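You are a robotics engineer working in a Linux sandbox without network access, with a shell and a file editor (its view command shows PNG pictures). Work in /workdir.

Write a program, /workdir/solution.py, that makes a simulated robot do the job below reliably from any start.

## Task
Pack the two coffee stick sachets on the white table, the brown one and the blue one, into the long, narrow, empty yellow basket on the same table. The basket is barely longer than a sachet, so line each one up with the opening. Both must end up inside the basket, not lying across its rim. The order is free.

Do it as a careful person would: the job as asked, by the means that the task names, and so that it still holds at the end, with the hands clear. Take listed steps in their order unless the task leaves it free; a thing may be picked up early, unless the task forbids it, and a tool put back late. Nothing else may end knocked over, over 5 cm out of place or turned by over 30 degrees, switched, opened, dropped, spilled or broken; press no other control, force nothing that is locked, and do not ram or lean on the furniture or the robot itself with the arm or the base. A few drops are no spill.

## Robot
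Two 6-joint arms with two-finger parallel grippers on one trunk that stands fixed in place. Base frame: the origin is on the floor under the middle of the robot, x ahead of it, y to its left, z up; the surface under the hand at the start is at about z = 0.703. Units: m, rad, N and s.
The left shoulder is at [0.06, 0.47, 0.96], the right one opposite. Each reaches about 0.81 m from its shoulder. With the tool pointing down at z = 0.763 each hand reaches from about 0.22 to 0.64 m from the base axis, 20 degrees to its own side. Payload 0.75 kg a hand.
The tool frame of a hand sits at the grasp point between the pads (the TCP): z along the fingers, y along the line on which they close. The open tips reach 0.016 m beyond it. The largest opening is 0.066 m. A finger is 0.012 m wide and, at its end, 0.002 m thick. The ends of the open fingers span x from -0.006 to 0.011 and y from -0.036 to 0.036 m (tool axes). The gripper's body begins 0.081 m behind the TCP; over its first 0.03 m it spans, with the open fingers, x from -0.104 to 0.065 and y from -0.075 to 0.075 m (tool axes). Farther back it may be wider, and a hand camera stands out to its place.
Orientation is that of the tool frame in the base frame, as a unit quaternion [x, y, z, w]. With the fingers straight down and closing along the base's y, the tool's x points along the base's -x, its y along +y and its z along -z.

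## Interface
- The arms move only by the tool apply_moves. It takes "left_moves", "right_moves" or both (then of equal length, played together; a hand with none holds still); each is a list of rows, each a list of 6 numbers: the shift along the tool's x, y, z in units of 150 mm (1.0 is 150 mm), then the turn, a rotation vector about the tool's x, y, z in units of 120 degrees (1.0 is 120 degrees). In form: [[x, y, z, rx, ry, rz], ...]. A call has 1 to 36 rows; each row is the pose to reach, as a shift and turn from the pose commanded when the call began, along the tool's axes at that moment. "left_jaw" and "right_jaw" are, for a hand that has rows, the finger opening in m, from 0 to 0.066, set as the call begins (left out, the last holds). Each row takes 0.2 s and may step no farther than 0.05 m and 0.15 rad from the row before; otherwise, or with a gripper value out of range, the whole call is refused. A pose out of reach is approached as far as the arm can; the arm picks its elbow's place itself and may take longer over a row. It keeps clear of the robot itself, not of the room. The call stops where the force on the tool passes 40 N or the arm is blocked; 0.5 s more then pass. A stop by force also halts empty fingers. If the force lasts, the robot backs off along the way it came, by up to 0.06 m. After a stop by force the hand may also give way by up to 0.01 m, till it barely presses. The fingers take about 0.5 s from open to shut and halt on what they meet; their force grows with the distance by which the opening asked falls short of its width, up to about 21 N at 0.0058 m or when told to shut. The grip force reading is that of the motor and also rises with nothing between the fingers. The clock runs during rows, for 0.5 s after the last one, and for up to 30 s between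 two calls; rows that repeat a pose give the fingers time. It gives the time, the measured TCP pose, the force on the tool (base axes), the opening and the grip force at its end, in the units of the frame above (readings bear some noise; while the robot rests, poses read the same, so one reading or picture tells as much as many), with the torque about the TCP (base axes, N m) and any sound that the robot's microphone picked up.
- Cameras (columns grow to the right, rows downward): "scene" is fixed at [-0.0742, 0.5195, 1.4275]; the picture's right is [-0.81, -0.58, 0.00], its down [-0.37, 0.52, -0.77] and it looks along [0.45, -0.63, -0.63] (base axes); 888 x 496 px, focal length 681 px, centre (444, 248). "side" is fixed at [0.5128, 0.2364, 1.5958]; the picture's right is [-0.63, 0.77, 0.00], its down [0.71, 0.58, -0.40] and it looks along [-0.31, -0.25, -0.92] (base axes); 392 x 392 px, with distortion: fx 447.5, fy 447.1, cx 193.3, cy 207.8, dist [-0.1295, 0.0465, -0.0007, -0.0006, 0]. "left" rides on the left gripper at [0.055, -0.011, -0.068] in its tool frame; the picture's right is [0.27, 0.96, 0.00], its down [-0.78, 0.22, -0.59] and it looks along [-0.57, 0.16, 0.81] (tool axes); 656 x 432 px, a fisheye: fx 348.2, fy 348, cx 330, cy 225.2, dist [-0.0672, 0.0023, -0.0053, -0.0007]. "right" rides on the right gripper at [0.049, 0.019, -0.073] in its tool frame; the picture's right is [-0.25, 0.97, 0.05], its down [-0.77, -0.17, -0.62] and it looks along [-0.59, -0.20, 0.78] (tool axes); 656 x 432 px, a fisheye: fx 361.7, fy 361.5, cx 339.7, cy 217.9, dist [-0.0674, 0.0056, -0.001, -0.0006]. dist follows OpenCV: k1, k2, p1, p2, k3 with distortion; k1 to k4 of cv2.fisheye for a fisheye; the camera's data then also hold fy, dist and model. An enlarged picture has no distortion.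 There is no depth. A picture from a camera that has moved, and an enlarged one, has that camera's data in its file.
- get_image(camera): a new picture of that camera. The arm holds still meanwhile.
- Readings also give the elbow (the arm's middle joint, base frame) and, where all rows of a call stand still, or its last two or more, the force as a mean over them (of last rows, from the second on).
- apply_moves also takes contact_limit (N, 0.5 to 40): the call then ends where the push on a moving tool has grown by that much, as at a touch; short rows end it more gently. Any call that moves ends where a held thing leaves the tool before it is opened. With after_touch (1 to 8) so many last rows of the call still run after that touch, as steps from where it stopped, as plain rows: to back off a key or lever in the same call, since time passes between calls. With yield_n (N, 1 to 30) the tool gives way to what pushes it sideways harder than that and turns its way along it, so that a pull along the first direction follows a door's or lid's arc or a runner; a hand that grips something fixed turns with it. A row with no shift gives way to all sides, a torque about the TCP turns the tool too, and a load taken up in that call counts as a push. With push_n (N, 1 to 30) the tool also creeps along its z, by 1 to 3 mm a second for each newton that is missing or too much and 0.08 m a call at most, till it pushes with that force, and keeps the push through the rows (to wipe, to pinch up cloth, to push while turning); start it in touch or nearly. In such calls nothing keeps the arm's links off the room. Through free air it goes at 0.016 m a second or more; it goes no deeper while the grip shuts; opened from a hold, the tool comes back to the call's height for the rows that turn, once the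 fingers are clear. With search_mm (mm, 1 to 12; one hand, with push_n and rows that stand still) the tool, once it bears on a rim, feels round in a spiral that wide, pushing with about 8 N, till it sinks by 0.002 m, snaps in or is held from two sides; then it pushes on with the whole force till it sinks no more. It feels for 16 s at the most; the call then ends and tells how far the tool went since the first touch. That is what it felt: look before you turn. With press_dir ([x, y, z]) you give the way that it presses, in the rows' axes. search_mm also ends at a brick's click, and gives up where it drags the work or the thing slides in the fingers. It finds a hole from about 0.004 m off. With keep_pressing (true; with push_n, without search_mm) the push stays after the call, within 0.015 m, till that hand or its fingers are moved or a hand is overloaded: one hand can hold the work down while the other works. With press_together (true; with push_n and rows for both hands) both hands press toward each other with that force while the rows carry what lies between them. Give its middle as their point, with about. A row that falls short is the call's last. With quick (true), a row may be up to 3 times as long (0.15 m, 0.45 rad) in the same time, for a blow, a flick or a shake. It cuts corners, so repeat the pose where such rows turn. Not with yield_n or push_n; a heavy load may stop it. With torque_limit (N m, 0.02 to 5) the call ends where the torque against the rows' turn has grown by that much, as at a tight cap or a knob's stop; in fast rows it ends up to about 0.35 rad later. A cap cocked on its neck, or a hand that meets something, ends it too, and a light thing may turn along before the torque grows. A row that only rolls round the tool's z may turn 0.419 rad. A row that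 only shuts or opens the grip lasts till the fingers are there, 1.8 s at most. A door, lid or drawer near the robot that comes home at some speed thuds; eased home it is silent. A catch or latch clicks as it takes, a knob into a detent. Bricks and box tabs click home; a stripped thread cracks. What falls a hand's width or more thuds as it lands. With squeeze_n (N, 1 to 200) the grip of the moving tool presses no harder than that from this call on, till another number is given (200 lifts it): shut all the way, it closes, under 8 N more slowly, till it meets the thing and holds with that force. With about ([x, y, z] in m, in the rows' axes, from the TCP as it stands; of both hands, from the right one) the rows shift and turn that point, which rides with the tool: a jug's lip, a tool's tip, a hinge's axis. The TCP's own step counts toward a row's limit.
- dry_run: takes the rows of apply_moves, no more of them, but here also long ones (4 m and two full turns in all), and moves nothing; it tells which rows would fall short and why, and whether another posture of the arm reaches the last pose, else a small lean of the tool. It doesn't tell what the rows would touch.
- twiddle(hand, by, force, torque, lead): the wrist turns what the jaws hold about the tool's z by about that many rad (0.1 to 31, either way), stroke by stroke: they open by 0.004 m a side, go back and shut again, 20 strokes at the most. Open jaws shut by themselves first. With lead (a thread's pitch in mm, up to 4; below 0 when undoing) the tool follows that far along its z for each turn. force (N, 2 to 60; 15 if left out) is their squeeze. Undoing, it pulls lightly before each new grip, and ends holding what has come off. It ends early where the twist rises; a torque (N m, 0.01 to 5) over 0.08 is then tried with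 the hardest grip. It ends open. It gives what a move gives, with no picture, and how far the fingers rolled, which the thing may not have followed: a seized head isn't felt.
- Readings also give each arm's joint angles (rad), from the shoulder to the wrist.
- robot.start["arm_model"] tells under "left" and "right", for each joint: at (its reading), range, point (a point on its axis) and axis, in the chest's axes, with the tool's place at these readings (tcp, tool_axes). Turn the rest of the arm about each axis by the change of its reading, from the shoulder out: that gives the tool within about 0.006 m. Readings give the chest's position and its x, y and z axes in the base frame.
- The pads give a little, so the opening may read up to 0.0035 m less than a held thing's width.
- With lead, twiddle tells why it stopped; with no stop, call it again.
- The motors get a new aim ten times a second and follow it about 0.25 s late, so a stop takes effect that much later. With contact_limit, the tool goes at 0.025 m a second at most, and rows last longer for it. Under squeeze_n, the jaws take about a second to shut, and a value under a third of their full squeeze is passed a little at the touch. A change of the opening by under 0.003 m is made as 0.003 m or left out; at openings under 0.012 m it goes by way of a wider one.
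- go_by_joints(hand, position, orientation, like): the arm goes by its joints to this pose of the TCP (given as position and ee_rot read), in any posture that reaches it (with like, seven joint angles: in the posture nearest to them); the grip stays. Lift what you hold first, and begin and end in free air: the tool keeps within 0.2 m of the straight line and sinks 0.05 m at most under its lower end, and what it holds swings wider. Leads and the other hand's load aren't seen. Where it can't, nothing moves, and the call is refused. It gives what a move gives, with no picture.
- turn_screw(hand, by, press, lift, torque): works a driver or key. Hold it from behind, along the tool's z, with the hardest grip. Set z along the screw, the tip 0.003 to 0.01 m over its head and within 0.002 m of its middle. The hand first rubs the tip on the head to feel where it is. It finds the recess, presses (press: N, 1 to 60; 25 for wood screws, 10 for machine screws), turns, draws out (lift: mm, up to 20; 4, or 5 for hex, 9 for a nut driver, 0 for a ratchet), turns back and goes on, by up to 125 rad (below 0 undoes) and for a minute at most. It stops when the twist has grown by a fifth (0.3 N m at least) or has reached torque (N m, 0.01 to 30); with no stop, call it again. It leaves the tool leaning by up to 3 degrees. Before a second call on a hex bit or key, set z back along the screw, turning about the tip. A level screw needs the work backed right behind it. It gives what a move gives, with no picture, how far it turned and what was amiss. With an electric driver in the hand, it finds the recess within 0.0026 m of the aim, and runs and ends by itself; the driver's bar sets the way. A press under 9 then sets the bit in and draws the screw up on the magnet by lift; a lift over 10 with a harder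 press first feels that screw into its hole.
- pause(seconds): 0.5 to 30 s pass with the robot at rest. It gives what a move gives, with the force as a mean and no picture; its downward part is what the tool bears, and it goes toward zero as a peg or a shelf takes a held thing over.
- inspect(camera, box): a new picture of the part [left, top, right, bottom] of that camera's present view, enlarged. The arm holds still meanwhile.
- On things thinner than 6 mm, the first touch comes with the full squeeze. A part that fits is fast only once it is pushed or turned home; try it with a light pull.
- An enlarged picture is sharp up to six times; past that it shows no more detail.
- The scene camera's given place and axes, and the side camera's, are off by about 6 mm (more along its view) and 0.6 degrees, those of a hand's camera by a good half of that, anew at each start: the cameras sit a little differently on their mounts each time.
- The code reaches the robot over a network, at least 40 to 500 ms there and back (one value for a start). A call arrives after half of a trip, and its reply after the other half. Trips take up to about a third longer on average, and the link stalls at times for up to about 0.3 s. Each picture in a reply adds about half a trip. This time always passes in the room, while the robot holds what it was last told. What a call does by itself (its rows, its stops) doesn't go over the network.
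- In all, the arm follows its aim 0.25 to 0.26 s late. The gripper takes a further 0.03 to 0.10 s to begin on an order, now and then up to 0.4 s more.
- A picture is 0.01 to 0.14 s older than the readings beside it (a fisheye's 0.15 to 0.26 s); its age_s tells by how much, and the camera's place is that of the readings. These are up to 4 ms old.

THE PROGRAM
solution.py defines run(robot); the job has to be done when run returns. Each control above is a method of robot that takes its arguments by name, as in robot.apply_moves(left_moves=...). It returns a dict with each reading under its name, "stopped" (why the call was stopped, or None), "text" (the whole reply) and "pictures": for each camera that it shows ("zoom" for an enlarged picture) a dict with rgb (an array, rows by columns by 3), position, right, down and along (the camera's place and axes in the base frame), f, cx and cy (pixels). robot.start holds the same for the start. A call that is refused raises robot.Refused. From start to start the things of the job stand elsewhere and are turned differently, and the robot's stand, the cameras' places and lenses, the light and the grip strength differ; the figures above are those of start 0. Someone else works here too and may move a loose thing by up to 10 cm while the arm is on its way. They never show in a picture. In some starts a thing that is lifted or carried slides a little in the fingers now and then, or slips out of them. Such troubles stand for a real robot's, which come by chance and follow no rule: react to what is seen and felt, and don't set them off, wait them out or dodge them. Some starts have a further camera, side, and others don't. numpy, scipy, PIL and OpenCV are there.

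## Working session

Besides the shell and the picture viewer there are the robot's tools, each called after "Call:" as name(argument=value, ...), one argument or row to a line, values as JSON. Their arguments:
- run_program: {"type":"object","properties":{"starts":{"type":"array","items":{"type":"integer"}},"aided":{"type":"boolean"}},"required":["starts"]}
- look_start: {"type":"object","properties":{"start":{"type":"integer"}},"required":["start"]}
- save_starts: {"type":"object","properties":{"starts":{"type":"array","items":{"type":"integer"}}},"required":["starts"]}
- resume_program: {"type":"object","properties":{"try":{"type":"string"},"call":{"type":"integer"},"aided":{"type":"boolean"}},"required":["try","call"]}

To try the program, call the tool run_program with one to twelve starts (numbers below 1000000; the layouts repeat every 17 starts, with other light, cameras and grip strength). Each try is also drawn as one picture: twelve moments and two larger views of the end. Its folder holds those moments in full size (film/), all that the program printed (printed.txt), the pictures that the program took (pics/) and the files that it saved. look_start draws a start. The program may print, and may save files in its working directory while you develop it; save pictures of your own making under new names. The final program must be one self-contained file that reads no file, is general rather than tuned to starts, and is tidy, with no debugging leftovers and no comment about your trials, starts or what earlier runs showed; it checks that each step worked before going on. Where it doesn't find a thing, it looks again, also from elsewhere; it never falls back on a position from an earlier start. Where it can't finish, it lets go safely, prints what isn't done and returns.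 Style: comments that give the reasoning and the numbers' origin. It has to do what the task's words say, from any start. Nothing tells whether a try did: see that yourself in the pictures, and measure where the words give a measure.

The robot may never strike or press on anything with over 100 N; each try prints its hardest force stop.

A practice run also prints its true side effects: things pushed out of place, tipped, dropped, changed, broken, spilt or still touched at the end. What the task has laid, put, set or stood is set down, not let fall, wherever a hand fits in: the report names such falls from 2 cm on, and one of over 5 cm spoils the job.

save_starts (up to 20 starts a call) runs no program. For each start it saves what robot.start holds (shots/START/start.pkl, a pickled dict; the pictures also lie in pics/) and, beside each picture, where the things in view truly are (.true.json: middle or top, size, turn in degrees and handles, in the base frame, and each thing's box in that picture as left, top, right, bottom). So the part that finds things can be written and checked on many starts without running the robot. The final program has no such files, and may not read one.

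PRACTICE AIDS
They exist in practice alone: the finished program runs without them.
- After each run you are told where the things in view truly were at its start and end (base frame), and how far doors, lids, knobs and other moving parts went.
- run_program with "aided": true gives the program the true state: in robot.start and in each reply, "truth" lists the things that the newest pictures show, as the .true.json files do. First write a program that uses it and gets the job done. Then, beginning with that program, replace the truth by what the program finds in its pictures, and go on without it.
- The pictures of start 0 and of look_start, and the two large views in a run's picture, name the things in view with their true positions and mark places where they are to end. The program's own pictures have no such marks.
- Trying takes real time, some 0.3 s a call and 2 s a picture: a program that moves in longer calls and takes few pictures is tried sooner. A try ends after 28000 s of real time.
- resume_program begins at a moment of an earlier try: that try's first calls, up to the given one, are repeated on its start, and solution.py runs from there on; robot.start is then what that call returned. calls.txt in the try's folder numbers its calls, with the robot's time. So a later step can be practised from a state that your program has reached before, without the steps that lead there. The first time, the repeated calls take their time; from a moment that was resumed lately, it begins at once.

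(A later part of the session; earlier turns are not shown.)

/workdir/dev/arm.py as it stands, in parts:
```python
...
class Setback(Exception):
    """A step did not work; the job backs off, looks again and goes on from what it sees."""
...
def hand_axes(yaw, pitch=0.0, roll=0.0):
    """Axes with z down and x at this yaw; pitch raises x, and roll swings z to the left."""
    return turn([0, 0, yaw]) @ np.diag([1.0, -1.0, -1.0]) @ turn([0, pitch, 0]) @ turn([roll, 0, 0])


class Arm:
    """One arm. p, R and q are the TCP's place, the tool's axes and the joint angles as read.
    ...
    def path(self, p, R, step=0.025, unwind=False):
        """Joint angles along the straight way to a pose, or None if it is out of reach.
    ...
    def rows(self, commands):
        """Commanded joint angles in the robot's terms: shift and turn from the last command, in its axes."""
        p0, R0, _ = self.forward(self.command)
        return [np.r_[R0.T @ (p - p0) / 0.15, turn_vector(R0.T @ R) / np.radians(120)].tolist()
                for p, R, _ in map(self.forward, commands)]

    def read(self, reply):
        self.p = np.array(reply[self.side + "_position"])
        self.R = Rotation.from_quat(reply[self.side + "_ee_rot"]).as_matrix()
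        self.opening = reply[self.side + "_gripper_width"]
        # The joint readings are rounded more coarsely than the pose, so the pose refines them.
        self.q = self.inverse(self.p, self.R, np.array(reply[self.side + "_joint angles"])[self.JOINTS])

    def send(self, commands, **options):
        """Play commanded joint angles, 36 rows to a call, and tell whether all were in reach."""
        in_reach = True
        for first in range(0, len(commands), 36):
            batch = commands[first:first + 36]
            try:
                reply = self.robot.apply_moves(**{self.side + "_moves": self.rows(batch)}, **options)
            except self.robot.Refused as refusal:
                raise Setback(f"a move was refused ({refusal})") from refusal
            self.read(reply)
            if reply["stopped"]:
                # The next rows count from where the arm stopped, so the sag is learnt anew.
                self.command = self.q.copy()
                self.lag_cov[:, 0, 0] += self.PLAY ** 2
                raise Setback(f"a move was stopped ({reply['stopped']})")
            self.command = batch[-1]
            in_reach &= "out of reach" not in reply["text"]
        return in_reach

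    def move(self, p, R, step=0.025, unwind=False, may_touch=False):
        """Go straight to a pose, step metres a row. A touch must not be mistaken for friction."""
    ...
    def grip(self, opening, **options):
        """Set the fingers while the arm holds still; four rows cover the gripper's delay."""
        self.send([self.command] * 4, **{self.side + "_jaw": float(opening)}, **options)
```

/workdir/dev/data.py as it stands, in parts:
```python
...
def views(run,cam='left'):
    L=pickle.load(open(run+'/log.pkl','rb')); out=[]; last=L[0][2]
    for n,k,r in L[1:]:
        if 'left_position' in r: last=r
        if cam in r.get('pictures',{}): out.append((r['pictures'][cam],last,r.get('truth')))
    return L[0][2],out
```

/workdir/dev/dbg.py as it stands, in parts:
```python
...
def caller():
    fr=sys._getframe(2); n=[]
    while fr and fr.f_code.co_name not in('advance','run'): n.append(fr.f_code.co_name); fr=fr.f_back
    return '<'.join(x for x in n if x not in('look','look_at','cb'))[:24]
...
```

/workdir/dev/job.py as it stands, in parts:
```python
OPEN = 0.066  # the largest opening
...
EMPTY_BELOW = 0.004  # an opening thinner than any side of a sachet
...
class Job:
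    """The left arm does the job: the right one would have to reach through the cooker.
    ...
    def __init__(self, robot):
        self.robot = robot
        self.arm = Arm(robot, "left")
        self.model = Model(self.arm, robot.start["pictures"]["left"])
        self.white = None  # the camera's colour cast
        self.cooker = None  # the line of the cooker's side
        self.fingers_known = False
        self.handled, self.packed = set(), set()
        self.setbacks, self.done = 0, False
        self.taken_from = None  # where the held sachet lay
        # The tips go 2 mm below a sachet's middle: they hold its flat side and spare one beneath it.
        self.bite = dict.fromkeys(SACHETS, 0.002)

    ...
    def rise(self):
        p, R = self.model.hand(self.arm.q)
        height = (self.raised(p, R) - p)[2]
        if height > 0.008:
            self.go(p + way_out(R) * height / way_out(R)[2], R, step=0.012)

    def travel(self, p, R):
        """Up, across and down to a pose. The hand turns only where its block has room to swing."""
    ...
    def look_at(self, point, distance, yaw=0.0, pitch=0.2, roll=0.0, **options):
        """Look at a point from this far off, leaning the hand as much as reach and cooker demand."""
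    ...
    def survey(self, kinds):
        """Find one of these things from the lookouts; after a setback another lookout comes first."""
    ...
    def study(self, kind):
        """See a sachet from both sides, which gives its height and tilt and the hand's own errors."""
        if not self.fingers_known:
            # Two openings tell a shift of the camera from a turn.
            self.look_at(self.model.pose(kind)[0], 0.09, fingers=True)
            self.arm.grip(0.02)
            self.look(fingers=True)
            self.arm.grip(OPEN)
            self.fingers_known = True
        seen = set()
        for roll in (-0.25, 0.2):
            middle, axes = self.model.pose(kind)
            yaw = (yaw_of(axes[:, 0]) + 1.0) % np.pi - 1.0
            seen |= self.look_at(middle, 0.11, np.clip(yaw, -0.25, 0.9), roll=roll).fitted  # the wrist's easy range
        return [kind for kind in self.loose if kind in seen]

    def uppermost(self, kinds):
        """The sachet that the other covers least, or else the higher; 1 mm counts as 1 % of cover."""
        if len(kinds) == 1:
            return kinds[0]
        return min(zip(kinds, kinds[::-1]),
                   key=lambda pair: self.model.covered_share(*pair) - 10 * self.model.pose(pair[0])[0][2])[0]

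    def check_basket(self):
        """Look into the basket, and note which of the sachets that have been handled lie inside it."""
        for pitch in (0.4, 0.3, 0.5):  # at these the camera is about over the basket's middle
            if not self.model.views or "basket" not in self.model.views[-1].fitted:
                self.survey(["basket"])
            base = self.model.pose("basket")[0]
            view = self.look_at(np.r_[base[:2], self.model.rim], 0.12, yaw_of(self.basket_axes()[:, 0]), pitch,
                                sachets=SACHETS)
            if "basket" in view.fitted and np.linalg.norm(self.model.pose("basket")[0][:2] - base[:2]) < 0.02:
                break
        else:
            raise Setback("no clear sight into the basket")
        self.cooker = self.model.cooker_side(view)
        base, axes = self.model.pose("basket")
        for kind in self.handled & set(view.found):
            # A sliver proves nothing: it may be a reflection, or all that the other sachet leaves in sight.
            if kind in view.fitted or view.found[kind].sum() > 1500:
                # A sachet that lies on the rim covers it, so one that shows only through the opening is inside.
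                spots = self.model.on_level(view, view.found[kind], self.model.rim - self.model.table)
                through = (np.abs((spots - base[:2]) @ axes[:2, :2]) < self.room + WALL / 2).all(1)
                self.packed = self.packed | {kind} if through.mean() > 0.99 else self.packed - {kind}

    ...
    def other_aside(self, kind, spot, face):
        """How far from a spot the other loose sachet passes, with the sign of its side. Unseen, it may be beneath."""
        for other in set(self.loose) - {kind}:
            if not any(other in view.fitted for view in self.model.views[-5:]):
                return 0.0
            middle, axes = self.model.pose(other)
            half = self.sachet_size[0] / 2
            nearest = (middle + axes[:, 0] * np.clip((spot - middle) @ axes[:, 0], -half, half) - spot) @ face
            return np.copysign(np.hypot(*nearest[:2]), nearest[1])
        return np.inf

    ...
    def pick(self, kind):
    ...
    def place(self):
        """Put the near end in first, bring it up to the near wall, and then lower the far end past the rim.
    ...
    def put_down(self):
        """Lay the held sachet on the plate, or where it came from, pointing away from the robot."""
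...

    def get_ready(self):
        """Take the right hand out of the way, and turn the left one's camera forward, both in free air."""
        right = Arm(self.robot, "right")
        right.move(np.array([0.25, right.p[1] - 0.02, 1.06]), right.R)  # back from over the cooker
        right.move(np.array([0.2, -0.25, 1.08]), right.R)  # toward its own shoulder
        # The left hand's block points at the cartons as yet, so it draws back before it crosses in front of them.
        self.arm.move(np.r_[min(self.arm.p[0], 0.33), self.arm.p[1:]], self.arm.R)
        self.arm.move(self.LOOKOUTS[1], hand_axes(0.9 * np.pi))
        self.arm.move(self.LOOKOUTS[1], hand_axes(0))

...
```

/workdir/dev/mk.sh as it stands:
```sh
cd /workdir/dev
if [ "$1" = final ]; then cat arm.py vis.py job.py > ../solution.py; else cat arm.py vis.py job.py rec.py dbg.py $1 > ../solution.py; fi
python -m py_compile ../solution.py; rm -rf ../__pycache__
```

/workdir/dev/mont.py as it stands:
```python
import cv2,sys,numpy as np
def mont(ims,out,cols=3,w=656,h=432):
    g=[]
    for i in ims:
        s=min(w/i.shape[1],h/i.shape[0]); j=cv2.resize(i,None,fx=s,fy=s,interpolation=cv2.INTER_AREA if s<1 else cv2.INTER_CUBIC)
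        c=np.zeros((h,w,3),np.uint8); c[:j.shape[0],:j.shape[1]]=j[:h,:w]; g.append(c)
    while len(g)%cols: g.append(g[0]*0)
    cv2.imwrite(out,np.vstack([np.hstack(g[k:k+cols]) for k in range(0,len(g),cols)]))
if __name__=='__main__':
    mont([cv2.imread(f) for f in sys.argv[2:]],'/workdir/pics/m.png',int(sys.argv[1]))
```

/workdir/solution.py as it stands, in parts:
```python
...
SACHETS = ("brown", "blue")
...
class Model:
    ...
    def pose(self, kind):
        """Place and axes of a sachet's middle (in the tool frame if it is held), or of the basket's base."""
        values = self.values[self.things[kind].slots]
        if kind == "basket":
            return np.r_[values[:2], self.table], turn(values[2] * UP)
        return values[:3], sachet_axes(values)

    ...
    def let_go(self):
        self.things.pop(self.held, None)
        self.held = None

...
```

Call:
run_program(
  starts=[130,132,133,136,139,140],
  aided=true,
)

```text
start 130: the program ran to its end; ended at 212 s after 149 calls; force stops 0; side effects: none; picture: runs/023_start130/film.png
truly, at the start (base frame, m): coffee stick middle [0.41, 0.177, 0.717], turned 100.0 degrees; yellow basket middle [0.388, -0.008, 0.723], turned 160.0 degrees; coffee stick middle [0.41, 0.178, 0.71], turned -83.0 degrees; green noodle cooker cook key middle [0.405, -0.133, 0.954], slid to -0.0 (shut 0.0, open 0.003); green noodle cooker water key middle [0.4, -0.188, 0.954], slid to -0.0 (shut 0.0, open 0.003); green noodle cooker middle [0.42, -0.19, 0.822], turned -95.0 degrees; blue plate middle [0.411, 0.17, 0.704], turned -173.0 degrees; bowl lid carton middle [0.679, 0.101, 1.088], turned 175.0 degrees; green noodle cooker tank middle [0.566, -0.203, 0.842], turned -95.0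 degrees; blackout curtain middle [0.447, 0.662, 1.221], its own corners [[0.885, 0.621, 0.043], [0.043, 0.698, 0.039], [0.005, 0.701, 2.404], [0.849, 0.627, 2.41]], 1% lying open; bag with spare napkins middle [0.639, 0.098, 1.294]; napkin box middle [0.689, 0.1, 0.84], turned 175.0 degrees
truly, at the end (base frame, m): coffee stick middle [0.386, -0.009, 0.702], turned -110.0 degrees; yellow basket middle [0.388, -0.004, 0.723], turned 159.0 degrees; coffee stick middle [0.387, -0.011, 0.71], turned -112.0 degrees; green noodle cooker stop key middle [0.395, -0.243, 0.954], slid to -0.0 (shut 0.0, open 0.003); green noodle cooker water key middle [0.4, -0.188, 0.954], slid to -0.0 (shut 0.0, open 0.003); green noodle cooker cook key middle [0.405, -0.133, 0.954], slid to -0.0 (shut 0.0, open 0.003); blue plate middle [0.41, 0.17, 0.704], turned -173.0 degrees; kettle switch middle [0.402, -0.474, 0.968], turned to 0.0 degrees (shut 0.0, open 14.0); kettle lid middle [0.501, -0.457, 1.1], turned to -0.0 degrees (shut 0.0, open 82.0); electric kettle middle [0.479, -0.46, 1.021], turned -170.0 degrees; green noodle cooker middle [0.42, -0.19, 0.822], turned -95.0 degrees; black tea box middle [0.382, -0.568, 0.944], turned 158.0 degrees; bowl lid carton middle [0.679, 0.101, 1.088], turned 175.0 degrees; kettle base middle [0.504, -0.456, 0.942], turned -170.0 degrees; napkin box middle [0.689, 0.1, 0.84], turned 175.0 degrees; green noodle cooker tank middle [0.566, -0.203, 0.842], turned -95.0 degrees
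truly, parts that move: green noodle cooker cook key slides from 0 (shut) to 3 (open) mm: -0 at the start, -0 to -0 on the way, -0 at the end; green noodle cooker water key slides from 0 (shut) to 3 (open) mm: -0 at the start, -0 to -0 on the way, -0 at the end; green noodle cooker stop key slides from 0 (shut) to 3 (open) mm: -0 at the start, -0 to -0 on the way, -0 at the end; kettle switch turns from 0 (shut) to 14 (open) degrees: 0 at the start, 0 to 0 on the way, 0 at the end; kettle lid turns from 0 (shut) to 82 (open) degrees: -0 at the start, -0 to -0 on the way, -0 at the end
scenario E1
Setback: simulated move.
Both sachets lie in the basket.

start 132: the program ran to its end; ended at 338 s after 178 calls; force stops 0; side effects: none; picture: runs/023_start132/film.png
truly, at the start (base frame, m): coffee stick middle [0.362, 0.243, 0.713], turned -110.0 degrees; yellow basket middle [0.405, 0.071, 0.719], turned 1.0 degrees; coffee stick middle [0.361, 0.244, 0.706], turned -96.0 degrees; green noodle cooker cook key middle [0.433, -0.074, 0.95], slid to -0.0 (shut 0.0, open 0.003); green noodle cooker water key middle [0.438, -0.128, 0.95], slid to -0.0 (shut 0.0, open 0.003); green noodle cooker stop key middle [0.444, -0.183, 0.95], slid to -0.0 (shut 0.0, open 0.003); green noodle cooker middle [0.458, -0.126, 0.819], turned -84.0 degrees; blue plate middle [0.361, 0.237, 0.7], turned 174.0 degrees; green noodle cooker tank middle [0.603, -0.112, 0.838], turned -84.0 degrees; bowl lid carton middle [0.658, 0.208, 1.1], turned -174.0 degrees; blackout curtain middle [0.325, 0.716, 1.217], its own corners [[0.762, 0.757, 0.039], [-0.08, 0.675, 0.035], [-0.117, 0.671, 2.4], [0.726, 0.757, 2.407]], 1% lying open; bag with spare napkins middle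 [0.61, 0.196, 1.306]; napkin box middle [0.668, 0.209, 0.844], turned -174.0 degrees
truly, at the end (base frame, m): coffee stick middle [0.407, 0.07, 0.705], turned -89.0 degrees; yellow basket middle [0.406, 0.071, 0.719], turned 1.0 degrees; coffee stick middle [0.406, 0.072, 0.698], turned -91.0 degrees; blue plate middle [0.361, 0.237, 0.7], turned 174.0 degrees; green noodle cooker stop key middle [0.444, -0.183, 0.95], slid to -0.0 (shut 0.0, open 0.003); green noodle cooker water key middle [0.438, -0.128, 0.95], slid to -0.0 (shut 0.0, open 0.003); green noodle cooker cook key middle [0.433, -0.074, 0.95], slid to -0.0 (shut 0.0, open 0.003); bowl lid carton middle [0.658, 0.208, 1.1], turned -174.0 degrees; kettle switch middle [0.494, -0.408, 0.964], turned to 0.0 degrees (shut 0.0, open 14.0); napkin box middle [0.668, 0.209, 0.844], turned -174.0 degrees; black tea box middle [0.468, -0.495, 0.94], turned -174.0 degrees; kettle lid middle [0.588, -0.373, 1.096], turned to -0.0 degrees (shut 0.0, open 82.0); electric kettle middle [0.567, -0.381, 1.017], turned -159.0 degrees; green noodle cooker middle [0.458, -0.126, 0.819], turned -84.0 degrees; bag with spare napkins middle [0.61, 0.196, 1.306]; kettle base middle [0.591, -0.372, 0.938], turned -159.0 degrees
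truly, parts that move: green noodle cooker cook key slides from 0 (shut) to 3 (open) mm: -0 at the start, -0 to -0 on the way, -0 at the end; green noodle cooker water key slides from 0 (shut) to 3 (open) mm: -0 at the start, -0 to -0 on the way, -0 at the end; green noodle cooker stop key slides from 0 (shut) to 3 (open) mm: -0 at the start, -0 to -0 on the way, -0 at the end; kettle switch turns from 0 (shut) to 14 (open) degrees: 0 at the start, 0 to 0 on the way, 0 at the end; kettle lid turns from 0 (shut) to 82 (open) degrees: -0 at the start, -0 to -0 on the way, -0 at the end
scenario E1
Setback: simulated move.
Both sachets lie in the basket.

start 133: the program ran to its end; ended at 218 s after 156 calls; force stops 0; side effects: none; picture: runs/023_start133/film.png
truly, at the start (base frame, m): coffee stick middle [0.349, 0.2, 0.715], turned -92.0 degrees; yellow basket middle [0.368, 0.028, 0.724], turned -174.0 degrees; coffee stick middle [0.349, 0.215, 0.709], turned -43.0 degrees; green noodle cooker cook key middle [0.373, -0.1, 0.955], slid to -0.0 (shut 0.0, open 0.003); green noodle cooker water key middle [0.373, -0.155, 0.955], slid to -0.0 (shut 0.0, open 0.003); green noodle cooker stop key middle [0.374, -0.21, 0.955], slid to -0.0 (shut 0.0, open 0.003); green noodle cooker middle [0.393, -0.155, 0.823], turned -90.0 degrees; green noodle cooker tank middle [0.539, -0.154, 0.842], turned -90.0 degrees; bowl lid carton middle [0.625, 0.158, 1.095], turned -180.0 degrees; paper cup carton middle [0.687, -0.162, 0.947], turned -90.0 degrees; blue plate middle [0.348, 0.207, 0.705], turned -170.0 degrees; napkin box middle [0.635, 0.158, 0.848], turned -180.0 degrees; blackout curtain middle [0.343, 0.696, 1.221], its own corners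 [[0.783, 0.695, 0.044], [-0.063, 0.695, 0.039], [-0.101, 0.695, 2.405], [0.746, 0.698, 2.411]], 1% lying open; electric kettle middle [0.477, -0.419, 1.022], turned -165.0 degrees; kettle base middle [0.502, -0.412, 0.942], turned -165.0 degrees; kettle switch middle [0.401, -0.439, 0.969], turned to 0.0 degrees (shut 0.0, open 14.0)
truly, at the end (base frame, m): coffee stick middle [0.37, 0.015, 0.703], turned -76.0 degrees; yellow basket middle [0.368, 0.028, 0.724], turned -174.0 degrees; coffee stick middle [0.368, 0.039, 0.703], turned 103.0 degrees; green noodle cooker stop key middle [0.374, -0.21, 0.955], slid to -0.0 (shut 0.0, open 0.003); green noodle cooker water key middle [0.373, -0.155, 0.955], slid to -0.0 (shut 0.0, open 0.003); green noodle cooker cook key middle [0.373, -0.1, 0.955], slid to -0.0 (shut 0.0, open 0.003); blue plate middle [0.35, 0.207, 0.705], turned -171.0 degrees; kettle switch middle [0.401, -0.439, 0.969], turned to 0.0 degrees (shut 0.0, open 14.0); bowl lid carton middle [0.625, 0.158, 1.095], turned -180.0 degrees; kettle lid middle [0.498, -0.414, 1.1], turned to -0.0 degrees (shut 0.0, open 82.0); electric kettle middle [0.477, -0.419, 1.022], turned -165.0 degrees; black tea box middle [0.367, -0.522, 0.946], turned 0.0 degrees; napkin box middle [0.635, 0.158, 0.848], turned -180.0 degrees; green noodle cooker middle [0.393, -0.155, 0.823], turned -90.0 degrees; kettle base middle [0.502, -0.412, 0.942], turned -165.0 degrees; bag with spare napkins middle [0.585, 0.152, 1.292]
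truly, parts that move: green noodle cooker cook key slides from 0 (shut) to 3 (open) mm: -0 at the start, -0 to -0 on the way, -0 at the end; green noodle cooker water key slides from 0 (shut) to 3 (open) mm: -0 at the start, -0 to -0 on the way, -0 at the end; green noodle cooker stop key slides from 0 (shut) to 3 (open) mm: -0 at the start, -0 to -0 on the way, -0 at the end; kettle switch turns from 0 (shut) to 14 (open) degrees: 0 at the start, 0 to 0 on the way, 0 at the end; kettle lid turns from 0 (shut) to 82 (open) degrees: -0 at the start, -0 to -0 on the way, -0 at the end
scenario E2
Setback: simulated move.
Both sachets lie in the basket.

start 136: the program ran to its end; ended at 241 s after 156 calls; force stops 0; side effects: none; picture: runs/023_start136/film.png
truly, at the start (base frame, m): coffee stick middle [0.383, 0.123, 0.721], turned -80.0 degrees; yellow basket middle [0.366, -0.005, 0.731], turned -25.0 degrees; coffee stick middle [0.386, 0.151, 0.717], turned 148.0 degrees; green noodle cooker cook key middle [0.406, -0.132, 0.963], slid to -0.0 (shut 0.0, open 0.003); green noodle cooker stop key middle [0.408, -0.242, 0.963], slid to -0.0 (shut 0.0, open 0.003); green noodle cooker middle [0.427, -0.187, 0.831], turned -89.0 degrees; green noodle cooker tank middle [0.573, -0.184, 0.85], turned -89.0 degrees; blue plate middle [0.388, 0.141, 0.712], turned -161.0 degrees; bowl lid carton middle [0.654, 0.13, 1.075], turned -179.0 degrees; bag with spare napkins middle [0.615, 0.123, 1.273]; napkin box middle [0.664, 0.13, 0.843], turned -179.0 degrees; blackout curtain middle [0.364, 0.663, 1.229], its own corners [[0.804, 0.669, 0.052], [-0.042, 0.656, 0.047], [-0.08, 0.655, 2.413], [0.767, 0.671, 2.419]], 1% lying open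; paper cup carton middle [0.721, -0.189, 0.944], turned -89.0 degrees
truly, at the end (base frame, m): coffee stick middle [0.362, -0.006, 0.71], turned 65.0 degrees; yellow basket middle [0.364, -0.003, 0.731], turned -25.0 degrees; coffee stick middle [0.363, -0.005, 0.718], turned 65.0 degrees; green noodle cooker stop key middle [0.408, -0.242, 0.963], slid to -0.0 (shut 0.0, open 0.003); green noodle cooker water key middle [0.407, -0.187, 0.963], slid to -0.0 (shut 0.0, open 0.003); green noodle cooker cook key middle [0.406, -0.132, 0.963], slid to -0.0 (shut 0.0, open 0.003); blue plate middle [0.388, 0.141, 0.712], turned -161.0 degrees; kettle switch middle [0.439, -0.471, 0.977], turned to 0.0 degrees (shut 0.0, open 14.0); bowl lid carton middle [0.654, 0.13, 1.075], turned -179.0 degrees; green noodle cooker middle [0.427, -0.187, 0.831], turned -89.0 degrees; napkin box middle [0.664, 0.13, 0.843], turned -179.0 degrees; electric kettle middle [0.515, -0.449, 1.03], turned -164.0 degrees; kettle lid middle [0.536, -0.444, 1.108], turned to -0.0 degrees (shut 0.0, open 82.0); black tea box middle [0.406, -0.555, 0.953], turned -179.0 degrees; kettle base middle [0.539, -0.442, 0.95], turned -164.0 degrees; bag with spare napkins middle [0.615, 0.123, 1.273]
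truly, parts that move: green noodle cooker cook key slides from 0 (shut) to 3 (open) mm: -0 at the start, -0 to -0 on the way, -0 at the end; green noodle cooker stop key slides from 0 (shut) to 3 (open) mm: -0 at the start, -0 to -0 on the way, -0 at the end; kettle switch turns from 0 (shut) to 14 (open) degrees: 0 at the start, 0 to 0 on the way, 0 at the end; green noodle cooker water key slides from 0 (shut) to 3 (open) mm: -0 at the start, -0 to -0 on the way, -0 at the end; kettle lid turns from 0 (shut) to 82 (open) degrees: -0 at the start, -0 to -0 on the way, -0 at the end
scenario E1
Setback: simulated move.
Both sachets lie in the basket.

start 139: the program ran to its end; ended at 227 s after 151 calls; force stops 0; side effects: none; picture: runs/023_start139/film.png
truly, at the start (base frame, m): coffee stick middle [0.392, 0.131, 0.713], turned 74.0 degrees; yellow basket middle [0.399, -0.049, 0.725], turned 178.0 degrees; coffee stick middle [0.382, 0.089, 0.712], turned 79.0 degrees; green noodle cooker cook key middle [0.391, -0.161, 0.953], slid to -0.0 (shut 0.0, open 0.003); green noodle cooker water key middle [0.387, -0.216, 0.953], slid to -0.0 (shut 0.0, open 0.003); green noodle cooker stop key middle [0.383, -0.271, 0.953], slid to -0.0 (shut 0.0, open 0.003); green noodle cooker middle [0.407, -0.217, 0.821], turned -94.0 degrees; green noodle cooker tank middle [0.553, -0.227, 0.84], turned -94.0 degrees; blue plate middle [0.383, 0.105, 0.703], turned 164.0 degrees; bowl lid carton middle [0.662, 0.078, 1.088], turned 176.0 degrees; napkin box middle [0.671, 0.078, 0.839], turned 176.0 degrees; bag with spare napkins middle [0.621, 0.074, 1.294]; paper cup carton middle [0.699, -0.245, 0.957], turned -94.0 degrees; green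 noodle cooker cord middle [0.698, -0.111, 0.706]; electric kettle middle [0.471, -0.486, 1.02], turned -169.0 degrees; kettle base middle [0.496, -0.482, 0.94], turned -169.0 degrees
truly, at the end (base frame, m): coffee stick middle [0.394, -0.065, 0.701], turned 93.0 degrees; yellow basket middle [0.396, -0.047, 0.725], turned 177.0 degrees; coffee stick middle [0.396, -0.063, 0.71], turned -95.0 degrees; green noodle cooker stop key middle [0.383, -0.271, 0.953], slid to -0.0 (shut 0.0, open 0.003); green noodle cooker water key middle [0.387, -0.216, 0.953], slid to -0.0 (shut 0.0, open 0.003); green noodle cooker cook key middle [0.391, -0.161, 0.953], slid to -0.0 (shut 0.0, open 0.003); blue plate middle [0.382, 0.106, 0.703], turned 161.0 degrees; green noodle cooker middle [0.407, -0.217, 0.821], turned -94.0 degrees; bowl lid carton middle [0.662, 0.078, 1.088], turned 176.0 degrees; kettle lid middle [0.493, -0.483, 1.098], turned to -0.0 degrees (shut 0.0, open 82.0); electric kettle middle [0.471, -0.486, 1.02], turned -169.0 degrees; napkin box middle [0.671, 0.078, 0.839], turned 176.0 degrees; kettle base middle [0.496, -0.482, 0.94], turned -169.0 degrees; black tea box middle [0.362, -0.599, 0.944], turned -172.0 degrees; green noodle cooker tank middle [0.553, -0.227, 0.84], turned -94.0 degrees; bag with spare napkins middle [0.621, 0.074, 1.294]
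truly, parts that move: green noodle cooker cook key slides from 0 (shut) to 3 (open) mm: -0 at the start, -0 to -0 on the way, -0 at the end; green noodle cooker water key slides from 0 (shut) to 3 (open) mm: -0 at the start, -0 to -0 on the way, -0 at the end; green noodle cooker stop key slides from 0 (shut) to 3 (open) mm: -0 at the start, -0 to -0 on the way, -0 at the end; kettle lid turns from 0 (shut) to 82 (open) degrees: -0 at the start, -0 to -0 on the way, -0 at the end
scenario E2
Setback: simulated move.
Both sachets lie in the basket.

start 140: the program ran to its end; ended at 445 s after 291 calls; force stops 0; side effects: none; picture: runs/023_start140/film.png
truly, at the start (base frame, m): coffee stick middle [0.351, 0.205, 0.731], turned -66.0 degrees; yellow basket middle [0.44, 0.058, 0.738], turned 12.0 degrees; coffee stick middle [0.344, 0.209, 0.723], turned 130.0 degrees; green noodle cooker cook key middle [0.405, -0.095, 0.966], slid to -0.0 (shut 0.0, open 0.003); green noodle cooker water key middle [0.409, -0.15, 0.966], slid to -0.0 (shut 0.0, open 0.003); green noodle cooker stop key middle [0.413, -0.205, 0.966], slid to -0.0 (shut 0.0, open 0.003); green noodle cooker middle [0.429, -0.148, 0.834], turned -86.0 degrees; bowl lid carton middle [0.639, 0.18, 1.101], turned -176.0 degrees; napkin box middle [0.648, 0.181, 0.852], turned -176.0 degrees; blue plate middle [0.346, 0.203, 0.717], turned -170.0 degrees; green noodle cooker tank middle [0.574, -0.138, 0.853], turned -86.0 degrees; bag with spare napkins middle [0.599, 0.171, 1.307]; blackout curtain middle [0.32, 0.697, 1.232], its own corners [[0.759, 0.726, 0.055], [-0.085, 0.668, 0.05], [-0.123, 0.665, 2.416], [0.722, 0.726, 2.422]], 1% lying open
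truly, at the end (base frame, m): coffee stick middle [0.44, 0.054, 0.723], turned -78.0 degrees; yellow basket middle [0.441, 0.054, 0.738], turned 12.0 degrees; coffee stick middle [0.442, 0.053, 0.714], turned 103.0 degrees; green noodle cooker stop key middle [0.413, -0.205, 0.966], slid to -0.0 (shut 0.0, open 0.003); green noodle cooker water key middle [0.409, -0.15, 0.966], slid to -0.0 (shut 0.0, open 0.003); blue plate middle [0.344, 0.205, 0.717], turned -170.0 degrees; green noodle cooker cook key middle [0.405, -0.095, 0.966], slid to -0.0 (shut 0.0, open 0.003); kettle switch middle [0.456, -0.432, 0.98], turned to 0.0 degrees (shut 0.0, open 14.0); bowl lid carton middle [0.639, 0.18, 1.101], turned -176.0 degrees; napkin box middle [0.648, 0.181, 0.852], turned -176.0 degrees; electric kettle middle [0.53, -0.406, 1.033], turned -161.0 degrees; kettle lid middle [0.551, -0.399, 1.111], turned to -0.0 degrees (shut 0.0, open 82.0); green noodle cooker middle [0.429, -0.148, 0.834], turned -86.0 degrees; black tea box middle [0.457, -0.53, 0.956], turned -135.0 degrees; kettle base middle [0.554, -0.398, 0.953], turned -161.0 degrees; bag with spare napkins middle [0.599, 0.171, 1.307]
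truly, parts that move: green noodle cooker cook key slides from 0 (shut) to 3 (open) mm: -0 at the start, -0 to -0 on the way, -0 at the end; green noodle cooker water key slides from 0 (shut) to 3 (open) mm: -0 at the start, -0 to -0 on the way, -0 at the end; green noodle cooker stop key slides from 0 (shut) to 3 (open) mm: -0 at the start, -0 to -0 on the way, -0 at the end; kettle switch turns from 0 (shut) to 14 (open) degrees: 0 at the start, 0 to 0 on the way, 0 at the end; kettle lid turns from 0 (shut) to 82 (open) degrees: -0 at the start, -0 to -0 on the way, -0 at the end
scenario E1
Setback: simulated move.
Setback: no clear sight of the brown sachet.
Setback: the brown sachet has moved.
Setback: no clear sight of the brown sachet.
Setback: no clear sight of the brown sachet.
Setback: no clear sight of the brown sachet.
Both sachets lie in the basket.
```

```bash
cd /workdir && grep -A24 'simulated' runs/023_start140/dbg.txt | grep -v '   g' | cut -c1-190; echo; grep -B6 -A1 'no clear' runs/019_start106/dbg.txt | cut -c1-190; for s in 130 132 133 136 139; do grep -A14 'simulated' runs/023_start$s/dbg.txt | grep 'GRASP\|go pick' | cut -c1-100; done
```

```text
SETBACK simulated move
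V10 c55 check_basket fit=ba,bl,pl bad=br new= bl 351 214 17 0.70 -0.01 0.09 true 268 244 26 t1;344 210 17 t5
PACKED set()
V11 c57 survey fit=ba,bl,br,pl bad= new= br 275 247 26 -0.92 0.06 0.01 bl 351 215 17 0.71 -0.01 0.09 true 268 244 26 t1;344 210 17 t5
V12 c60 study fit=ba,pl bad=br,bl new= true 268 244 26 t1;344 210 17 t5
V13 c63 study fit=bl,br,pl bad= new= br 276 247 28 -0.92 0.04 0.02 bl 351 215 17 0.70 -0.01 0.10 true 268 244 26 t1;344 210 17 t5
GRASP brown 0.61 -0.79 -0.04 (0.015, 0.0, 0.0) cpu 0.2 L 125.3 wall 102/98
V14 c68 pick<pick fit=pl bad=br,bl new= true 268 244 26 t1;344 210 17 t5
SETBACK no clear sight of the brown sachet
V15 c73 survey<check_basket fit=ba,bl,pl bad= new= bl 352 214 17 0.70 -0.01 0.10 true 268 244 26 t1;344 210 17 t5
V16 c76 check_basket fit=ba,bl,pl bad= new= bl 352 214 17 0.70 -0.01 0.08 true 268 244 26 t1;344 210 17 t5
PACKED set()
V17 c78 survey fit=ba,bl,pl bad= new= bl 352 214 17 0.70 -0.01 0.08 true 268 244 26 t1;344 210 17 t5
V18 c82 study fit=ba,bl,br,pl bad= new= br 276 246 29 -0.92 0.02 0.08 bl 352 214 17 0.70 -0.01 0.08 true 268 244 26 t1;344 210 17 t5
V19 c85 study fit=ba,bl,br,pl bad= new= br 276 246 29 -0.92 0.02 0.11 bl 352 214 17 0.70 -0.01 0.12 true 268 244 26 t1;344 210 17 t5
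GRASP brown 0.61 -0.79 -0.02 (0.015, 0.0, 0.0) cpu 0.2 L 125.3 wall 104/98
V20 c90 pick<pick fit=br,pl bad=bl new=br br 275 243 48 -0.86 0.32 0.04 true 268 244 26 t1;344 210 17 t5
SETBACK the brown sachet has moved
V21 c95 survey<check_basket fit=ba,bl,pl bad=br new= bl 352 214 17 0.70 -0.01 0.11 true 268 244 26 t1;344 210 17 t5

   go pick z 28.2 err 0.6 0.0 0.3 rot 5.5 q 0.61 0.75 -1.67 w 32.9 
   grip 0.0 -> 21.5 6.7
   grip 0.0 -> 21.5 6.8
   go lift<pick z 52.7 err 0.4 -1.0 -1.8 rot 4.1 q 0.55 0.81 -1.67 w 21.5 
   plate ratio 1.00
V19 c91 pick fit=ba,pl bad=bl new= held -12.1 0.0 10.6 | 0.00 0.00 0.00 rel -63.9 161.1 87.5 true -62.0 163.1 88.0 tilt 5 dyaw 28 B 441 57 706 t0
SETBACK no clear sight of the blue sachet
V20 c95  fit=ba,bl,pl bad= new= held -13.2 -0.1 11.0 | 0.01 0.00 0.01 rel -4.0 32.2 152.0 true -2.5 32.2 153.0 tilt 17 dyaw -12 B 441 57 706 t0
GRASP brown -0.33 0.95 -0.01 (0.015, 0.0, 0.0) cpu 0.2 L 114.3 wall 72/72
   go pick<pick z 34.9 err 1.3 -1.9 1.7 rot 3.3 q 0.63 0.66 -0.60 w 33.1 
GRASP blue 0.99 -0.12 -0.01 (0.015, 0.0, 0.0) cpu 0.2 L 109.2 wall 104/96
   go pick<pick z 25.8 err 2.1 -0.9 0.7 rot 3.9 q 0.64 0.63 -2.47 w 29.6 
GRASP blue -0.32 0.95 0.01 (0.015, 0.0, 0.0) cpu 0.2 L 114.1 wall 76/76
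   go pick<pick z 34.0 err 1.4 1.4 0.5 rot 5.4 q 0.56 0.58 -0.32 w 32.8 
GRASP brown -0.13 0.99 0.08 (0.015, 0.0, 0.0) cpu 0.2 L 111.4 wall 78/76
   go pick<pick z 37.0 err -0.4 0.8 -0.4 rot 3.4 q 0.76 0.89 -0.55 w 30.1 
GRASP blue -0.20 0.97 0.16 (0.015, 0.0, 0.0) cpu 0.2 L 126.8 wall 60/61
   go pick<pick z 33.1 err 0.3 0.1 -0.3 rot 4.7 q 0.76 0.92 -0.43 w 32.6 
```

```bash
cd /workdir && python dev/mont.py 2 runs/023_start140/v{12,14,20}.jpg runs/019_start106/v19.jpg; grep -A60 'simulated' runs/023_start132/dbg.txt | grep 'GRASP\|go pick' | cut -c1-100;  grep 'GRASP\|go pick' runs/023_start140/dbg.txt | tail -4| cut -c1-100
```

```text
GRASP blue 0.99 -0.12 -0.01 (0.015, 0.0, 0.0) cpu 0.2 L 109.2 wall 104/96
   go pick<pick z 25.8 err 2.1 -0.9 0.7 rot 3.9 q 0.64 0.63 -2.47 w 29.6 
GRASP brown 0.69 -0.72 -0.01 (0.015, 0.0, 0.0) cpu 0.1 L 109.6 wall 104/95
   go pick<pick z 19.2 err -0.3 -1.0 0.1 rot 7.4 q 0.68 0.58 2.84 w 30.3 
GRASP blue 0.76 0.64 0.01 (0.015, 0.0, 0.0) cpu 0.2 L 125.3 wall 102/98
   go pick<pick z 31.5 err 0.2 0.7 -0.5 rot 6.1 q 0.61 0.79 -1.68 w 34.0 
GRASP brown 0.58 -0.79 -0.20 (0.015, 0.0, 0.0) cpu 0.2 L 125.4 wall 103/95
   go pick<pick z 30.6 err -0.2 -1.0 1.8 rot 8.2 q 0.55 0.82 3.01 w 34.3 
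```

View /workdir/pics/m.png

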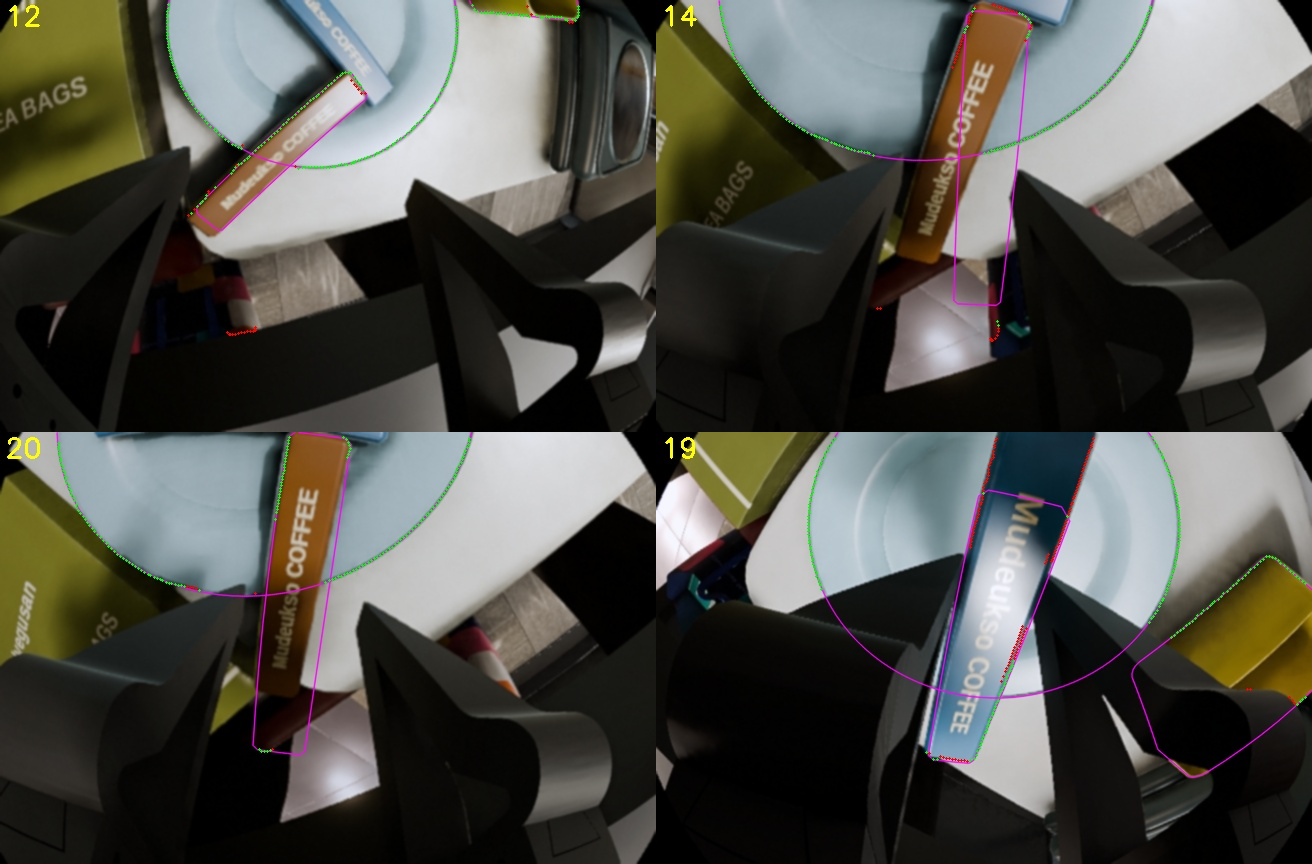

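```bash
cd /workdir && python - <<'E'
import sys; sys.path.insert(0,'dev'); from ed import sub
sub('job.py',('''    def get_ready(self):''',None),'''    def park_right_hand(self):
        right = Arm(self.robot, "right")
        right.move(np.array([0.25, right.p[1] - 0.02, 1.06]), right.R)  # back from over the cooker
        right.move(np.array([0.2, -0.25, 1.08]), right.R)  # toward its own shoulder

    def turn_camera_forward(self):
        # The hand's block points at the cartons as yet, so it draws back before it crosses in front of them.
        self.arm.move(np.r_[min(self.arm.p[0], 0.33), self.arm.p[1:]], self.arm.R)
        self.arm.move(self.LOOKOUTS[1], hand_axes(0.9 * np.pi))  # the way round that the last joint has range for
        self.arm.move(self.LOOKOUTS[1], hand_axes(0))

    def recover(self):
        """Get clear after a setback, and tell whether a sachet is still in the fingers."""
        if self.arm.opening < EMPTY_BELOW:
            self.model.let_go()
        if self.model.views:
            self.rise()
        return self.model.held is not None

    def pack(self):
        """Pack the sachets, from whatever state the last attempt has left, till a look into the basket finds both."""
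        if self.recover():
            base = self.model.pose("basket")[0]
            # Aimed 3 cm to the left of the basket, the camera sees it past the held sachet.
            if "basket" not in self.look_at(np.r_[base[:2] + [0, 0.03], self.model.rim], 0.1, pitch=0.3).fitted:
                self.survey(["basket"])
            self.place()
        for _ in range(len(SACHETS) + 1):
            self.check_basket()
            if not self.loose:
                return
            self.pick(self.uppermost(self.study(self.survey(self.loose))))
            self.place()
        raise Setback("the sachets do not stay in the basket")

    def finish(self):
        """Leave nothing in the fingers and the hand clear."""
        if self.recover():
            self.put_down()
        if self.model.views:
            self.travel(self.LOOKOUTS[1], hand_axes(0))

    def persist(self, step, attempts):
        """Repeat a step till it runs through, and tell whether it did."""
        for _ in range(attempts):
            try:
                step()
                return True
            except (Setback, self.robot.Refused, np.linalg.LinAlgError) as setback:
                print(f"Setback: {setback}.")
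                self.setbacks += 1
        return False


def run(robot):
    job = Job(robot)
    job.persist(job.park_right_hand, 1)
    done = job.persist(job.turn_camera_forward, 3) and job.persist(job.pack, 15)
    if not job.persist(job.finish, 3):
        print("The left hand could not get clear.")
    if done:
        print("Both sachets lie in the basket.")
    elif job.loose:
        print("Not in the basket: the " + " and the ".join(job.loose) + " sachet.")
    else:
        print("Both sachets were put into the basket, but the last check could not be made.")
''',
'''        self.setbacks, self.done = 0, False
''','''        self.setbacks = 0
''',
'''        return [kind for kind in self.loose if kind in seen]
''','''        if not seen & set(self.loose):
            raise Setback(f"the {kind} sachet is not where it was seen")
        return [kind for kind in self.loose if kind in seen]
''',
'''        """See a sachet from both sides, which gives its height and tilt and the hand's own errors."""
''','''        """See a sachet from both sides, for its height and tilt and the hand's errors; list the sachets seen."""
''',
'''        for pitch in (0.4, 0.3, 0.5):  # at these''','''        self.arm.grip(OPEN)
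        for pitch in (0.4, 0.3, 0.5):  # at these''',
'''            if not any(other in view.fitted for view in self.model.views[-5:]):
''','''            if other not in self.model.things or not any(other in view.fitted for view in self.model.views[-5:]):
''')
sub('arm.py',('''            try:
                reply =''','''            self.read(reply)'''),'''            reply = self.robot.apply_moves(**{self.side + "_moves": self.rows(batch)}, **options)
''')
sub('dbg.py',"not in('advance','run')","not in('pack','persist','run')")
E
sh dev/mk.sh final; awk 'length>120{print FILENAME": "FNR": "length}' solution.py; python -m pyflakes solution.py 2>&1 | head; sed -n '/def plan_hold/,/def plan_insertion/p' solution.py | tail -8; grep -n -i "start\b\|trial\|debug\|earlier\|run showed" solution.py
```

```text
python3.13: No module named pyflakes
                for fall, *_ in self.releases((sachet, rake), slack)[:1]:
                    # The first choices give way only to a gain of some millimetres.
                    options.append((fall + 0.01 * rake - 0.2 * offset, offset, rake))
            if options:
                return min(options)[1:]
        raise Setback("the basket is out of the arm's reach")

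    def plan_insertion(self):
64:        model = robot.start["arm_model"][side]
65:        chest, axes = np.array(robot.start["chest position"]), np.array(robot.start["chest axes"])
73:        self.read(robot.start)
222:# matching sizes, and the length itself is measured at each start.
840:        self.model = Model(self.arm, robot.start["pictures"]["left"])
```

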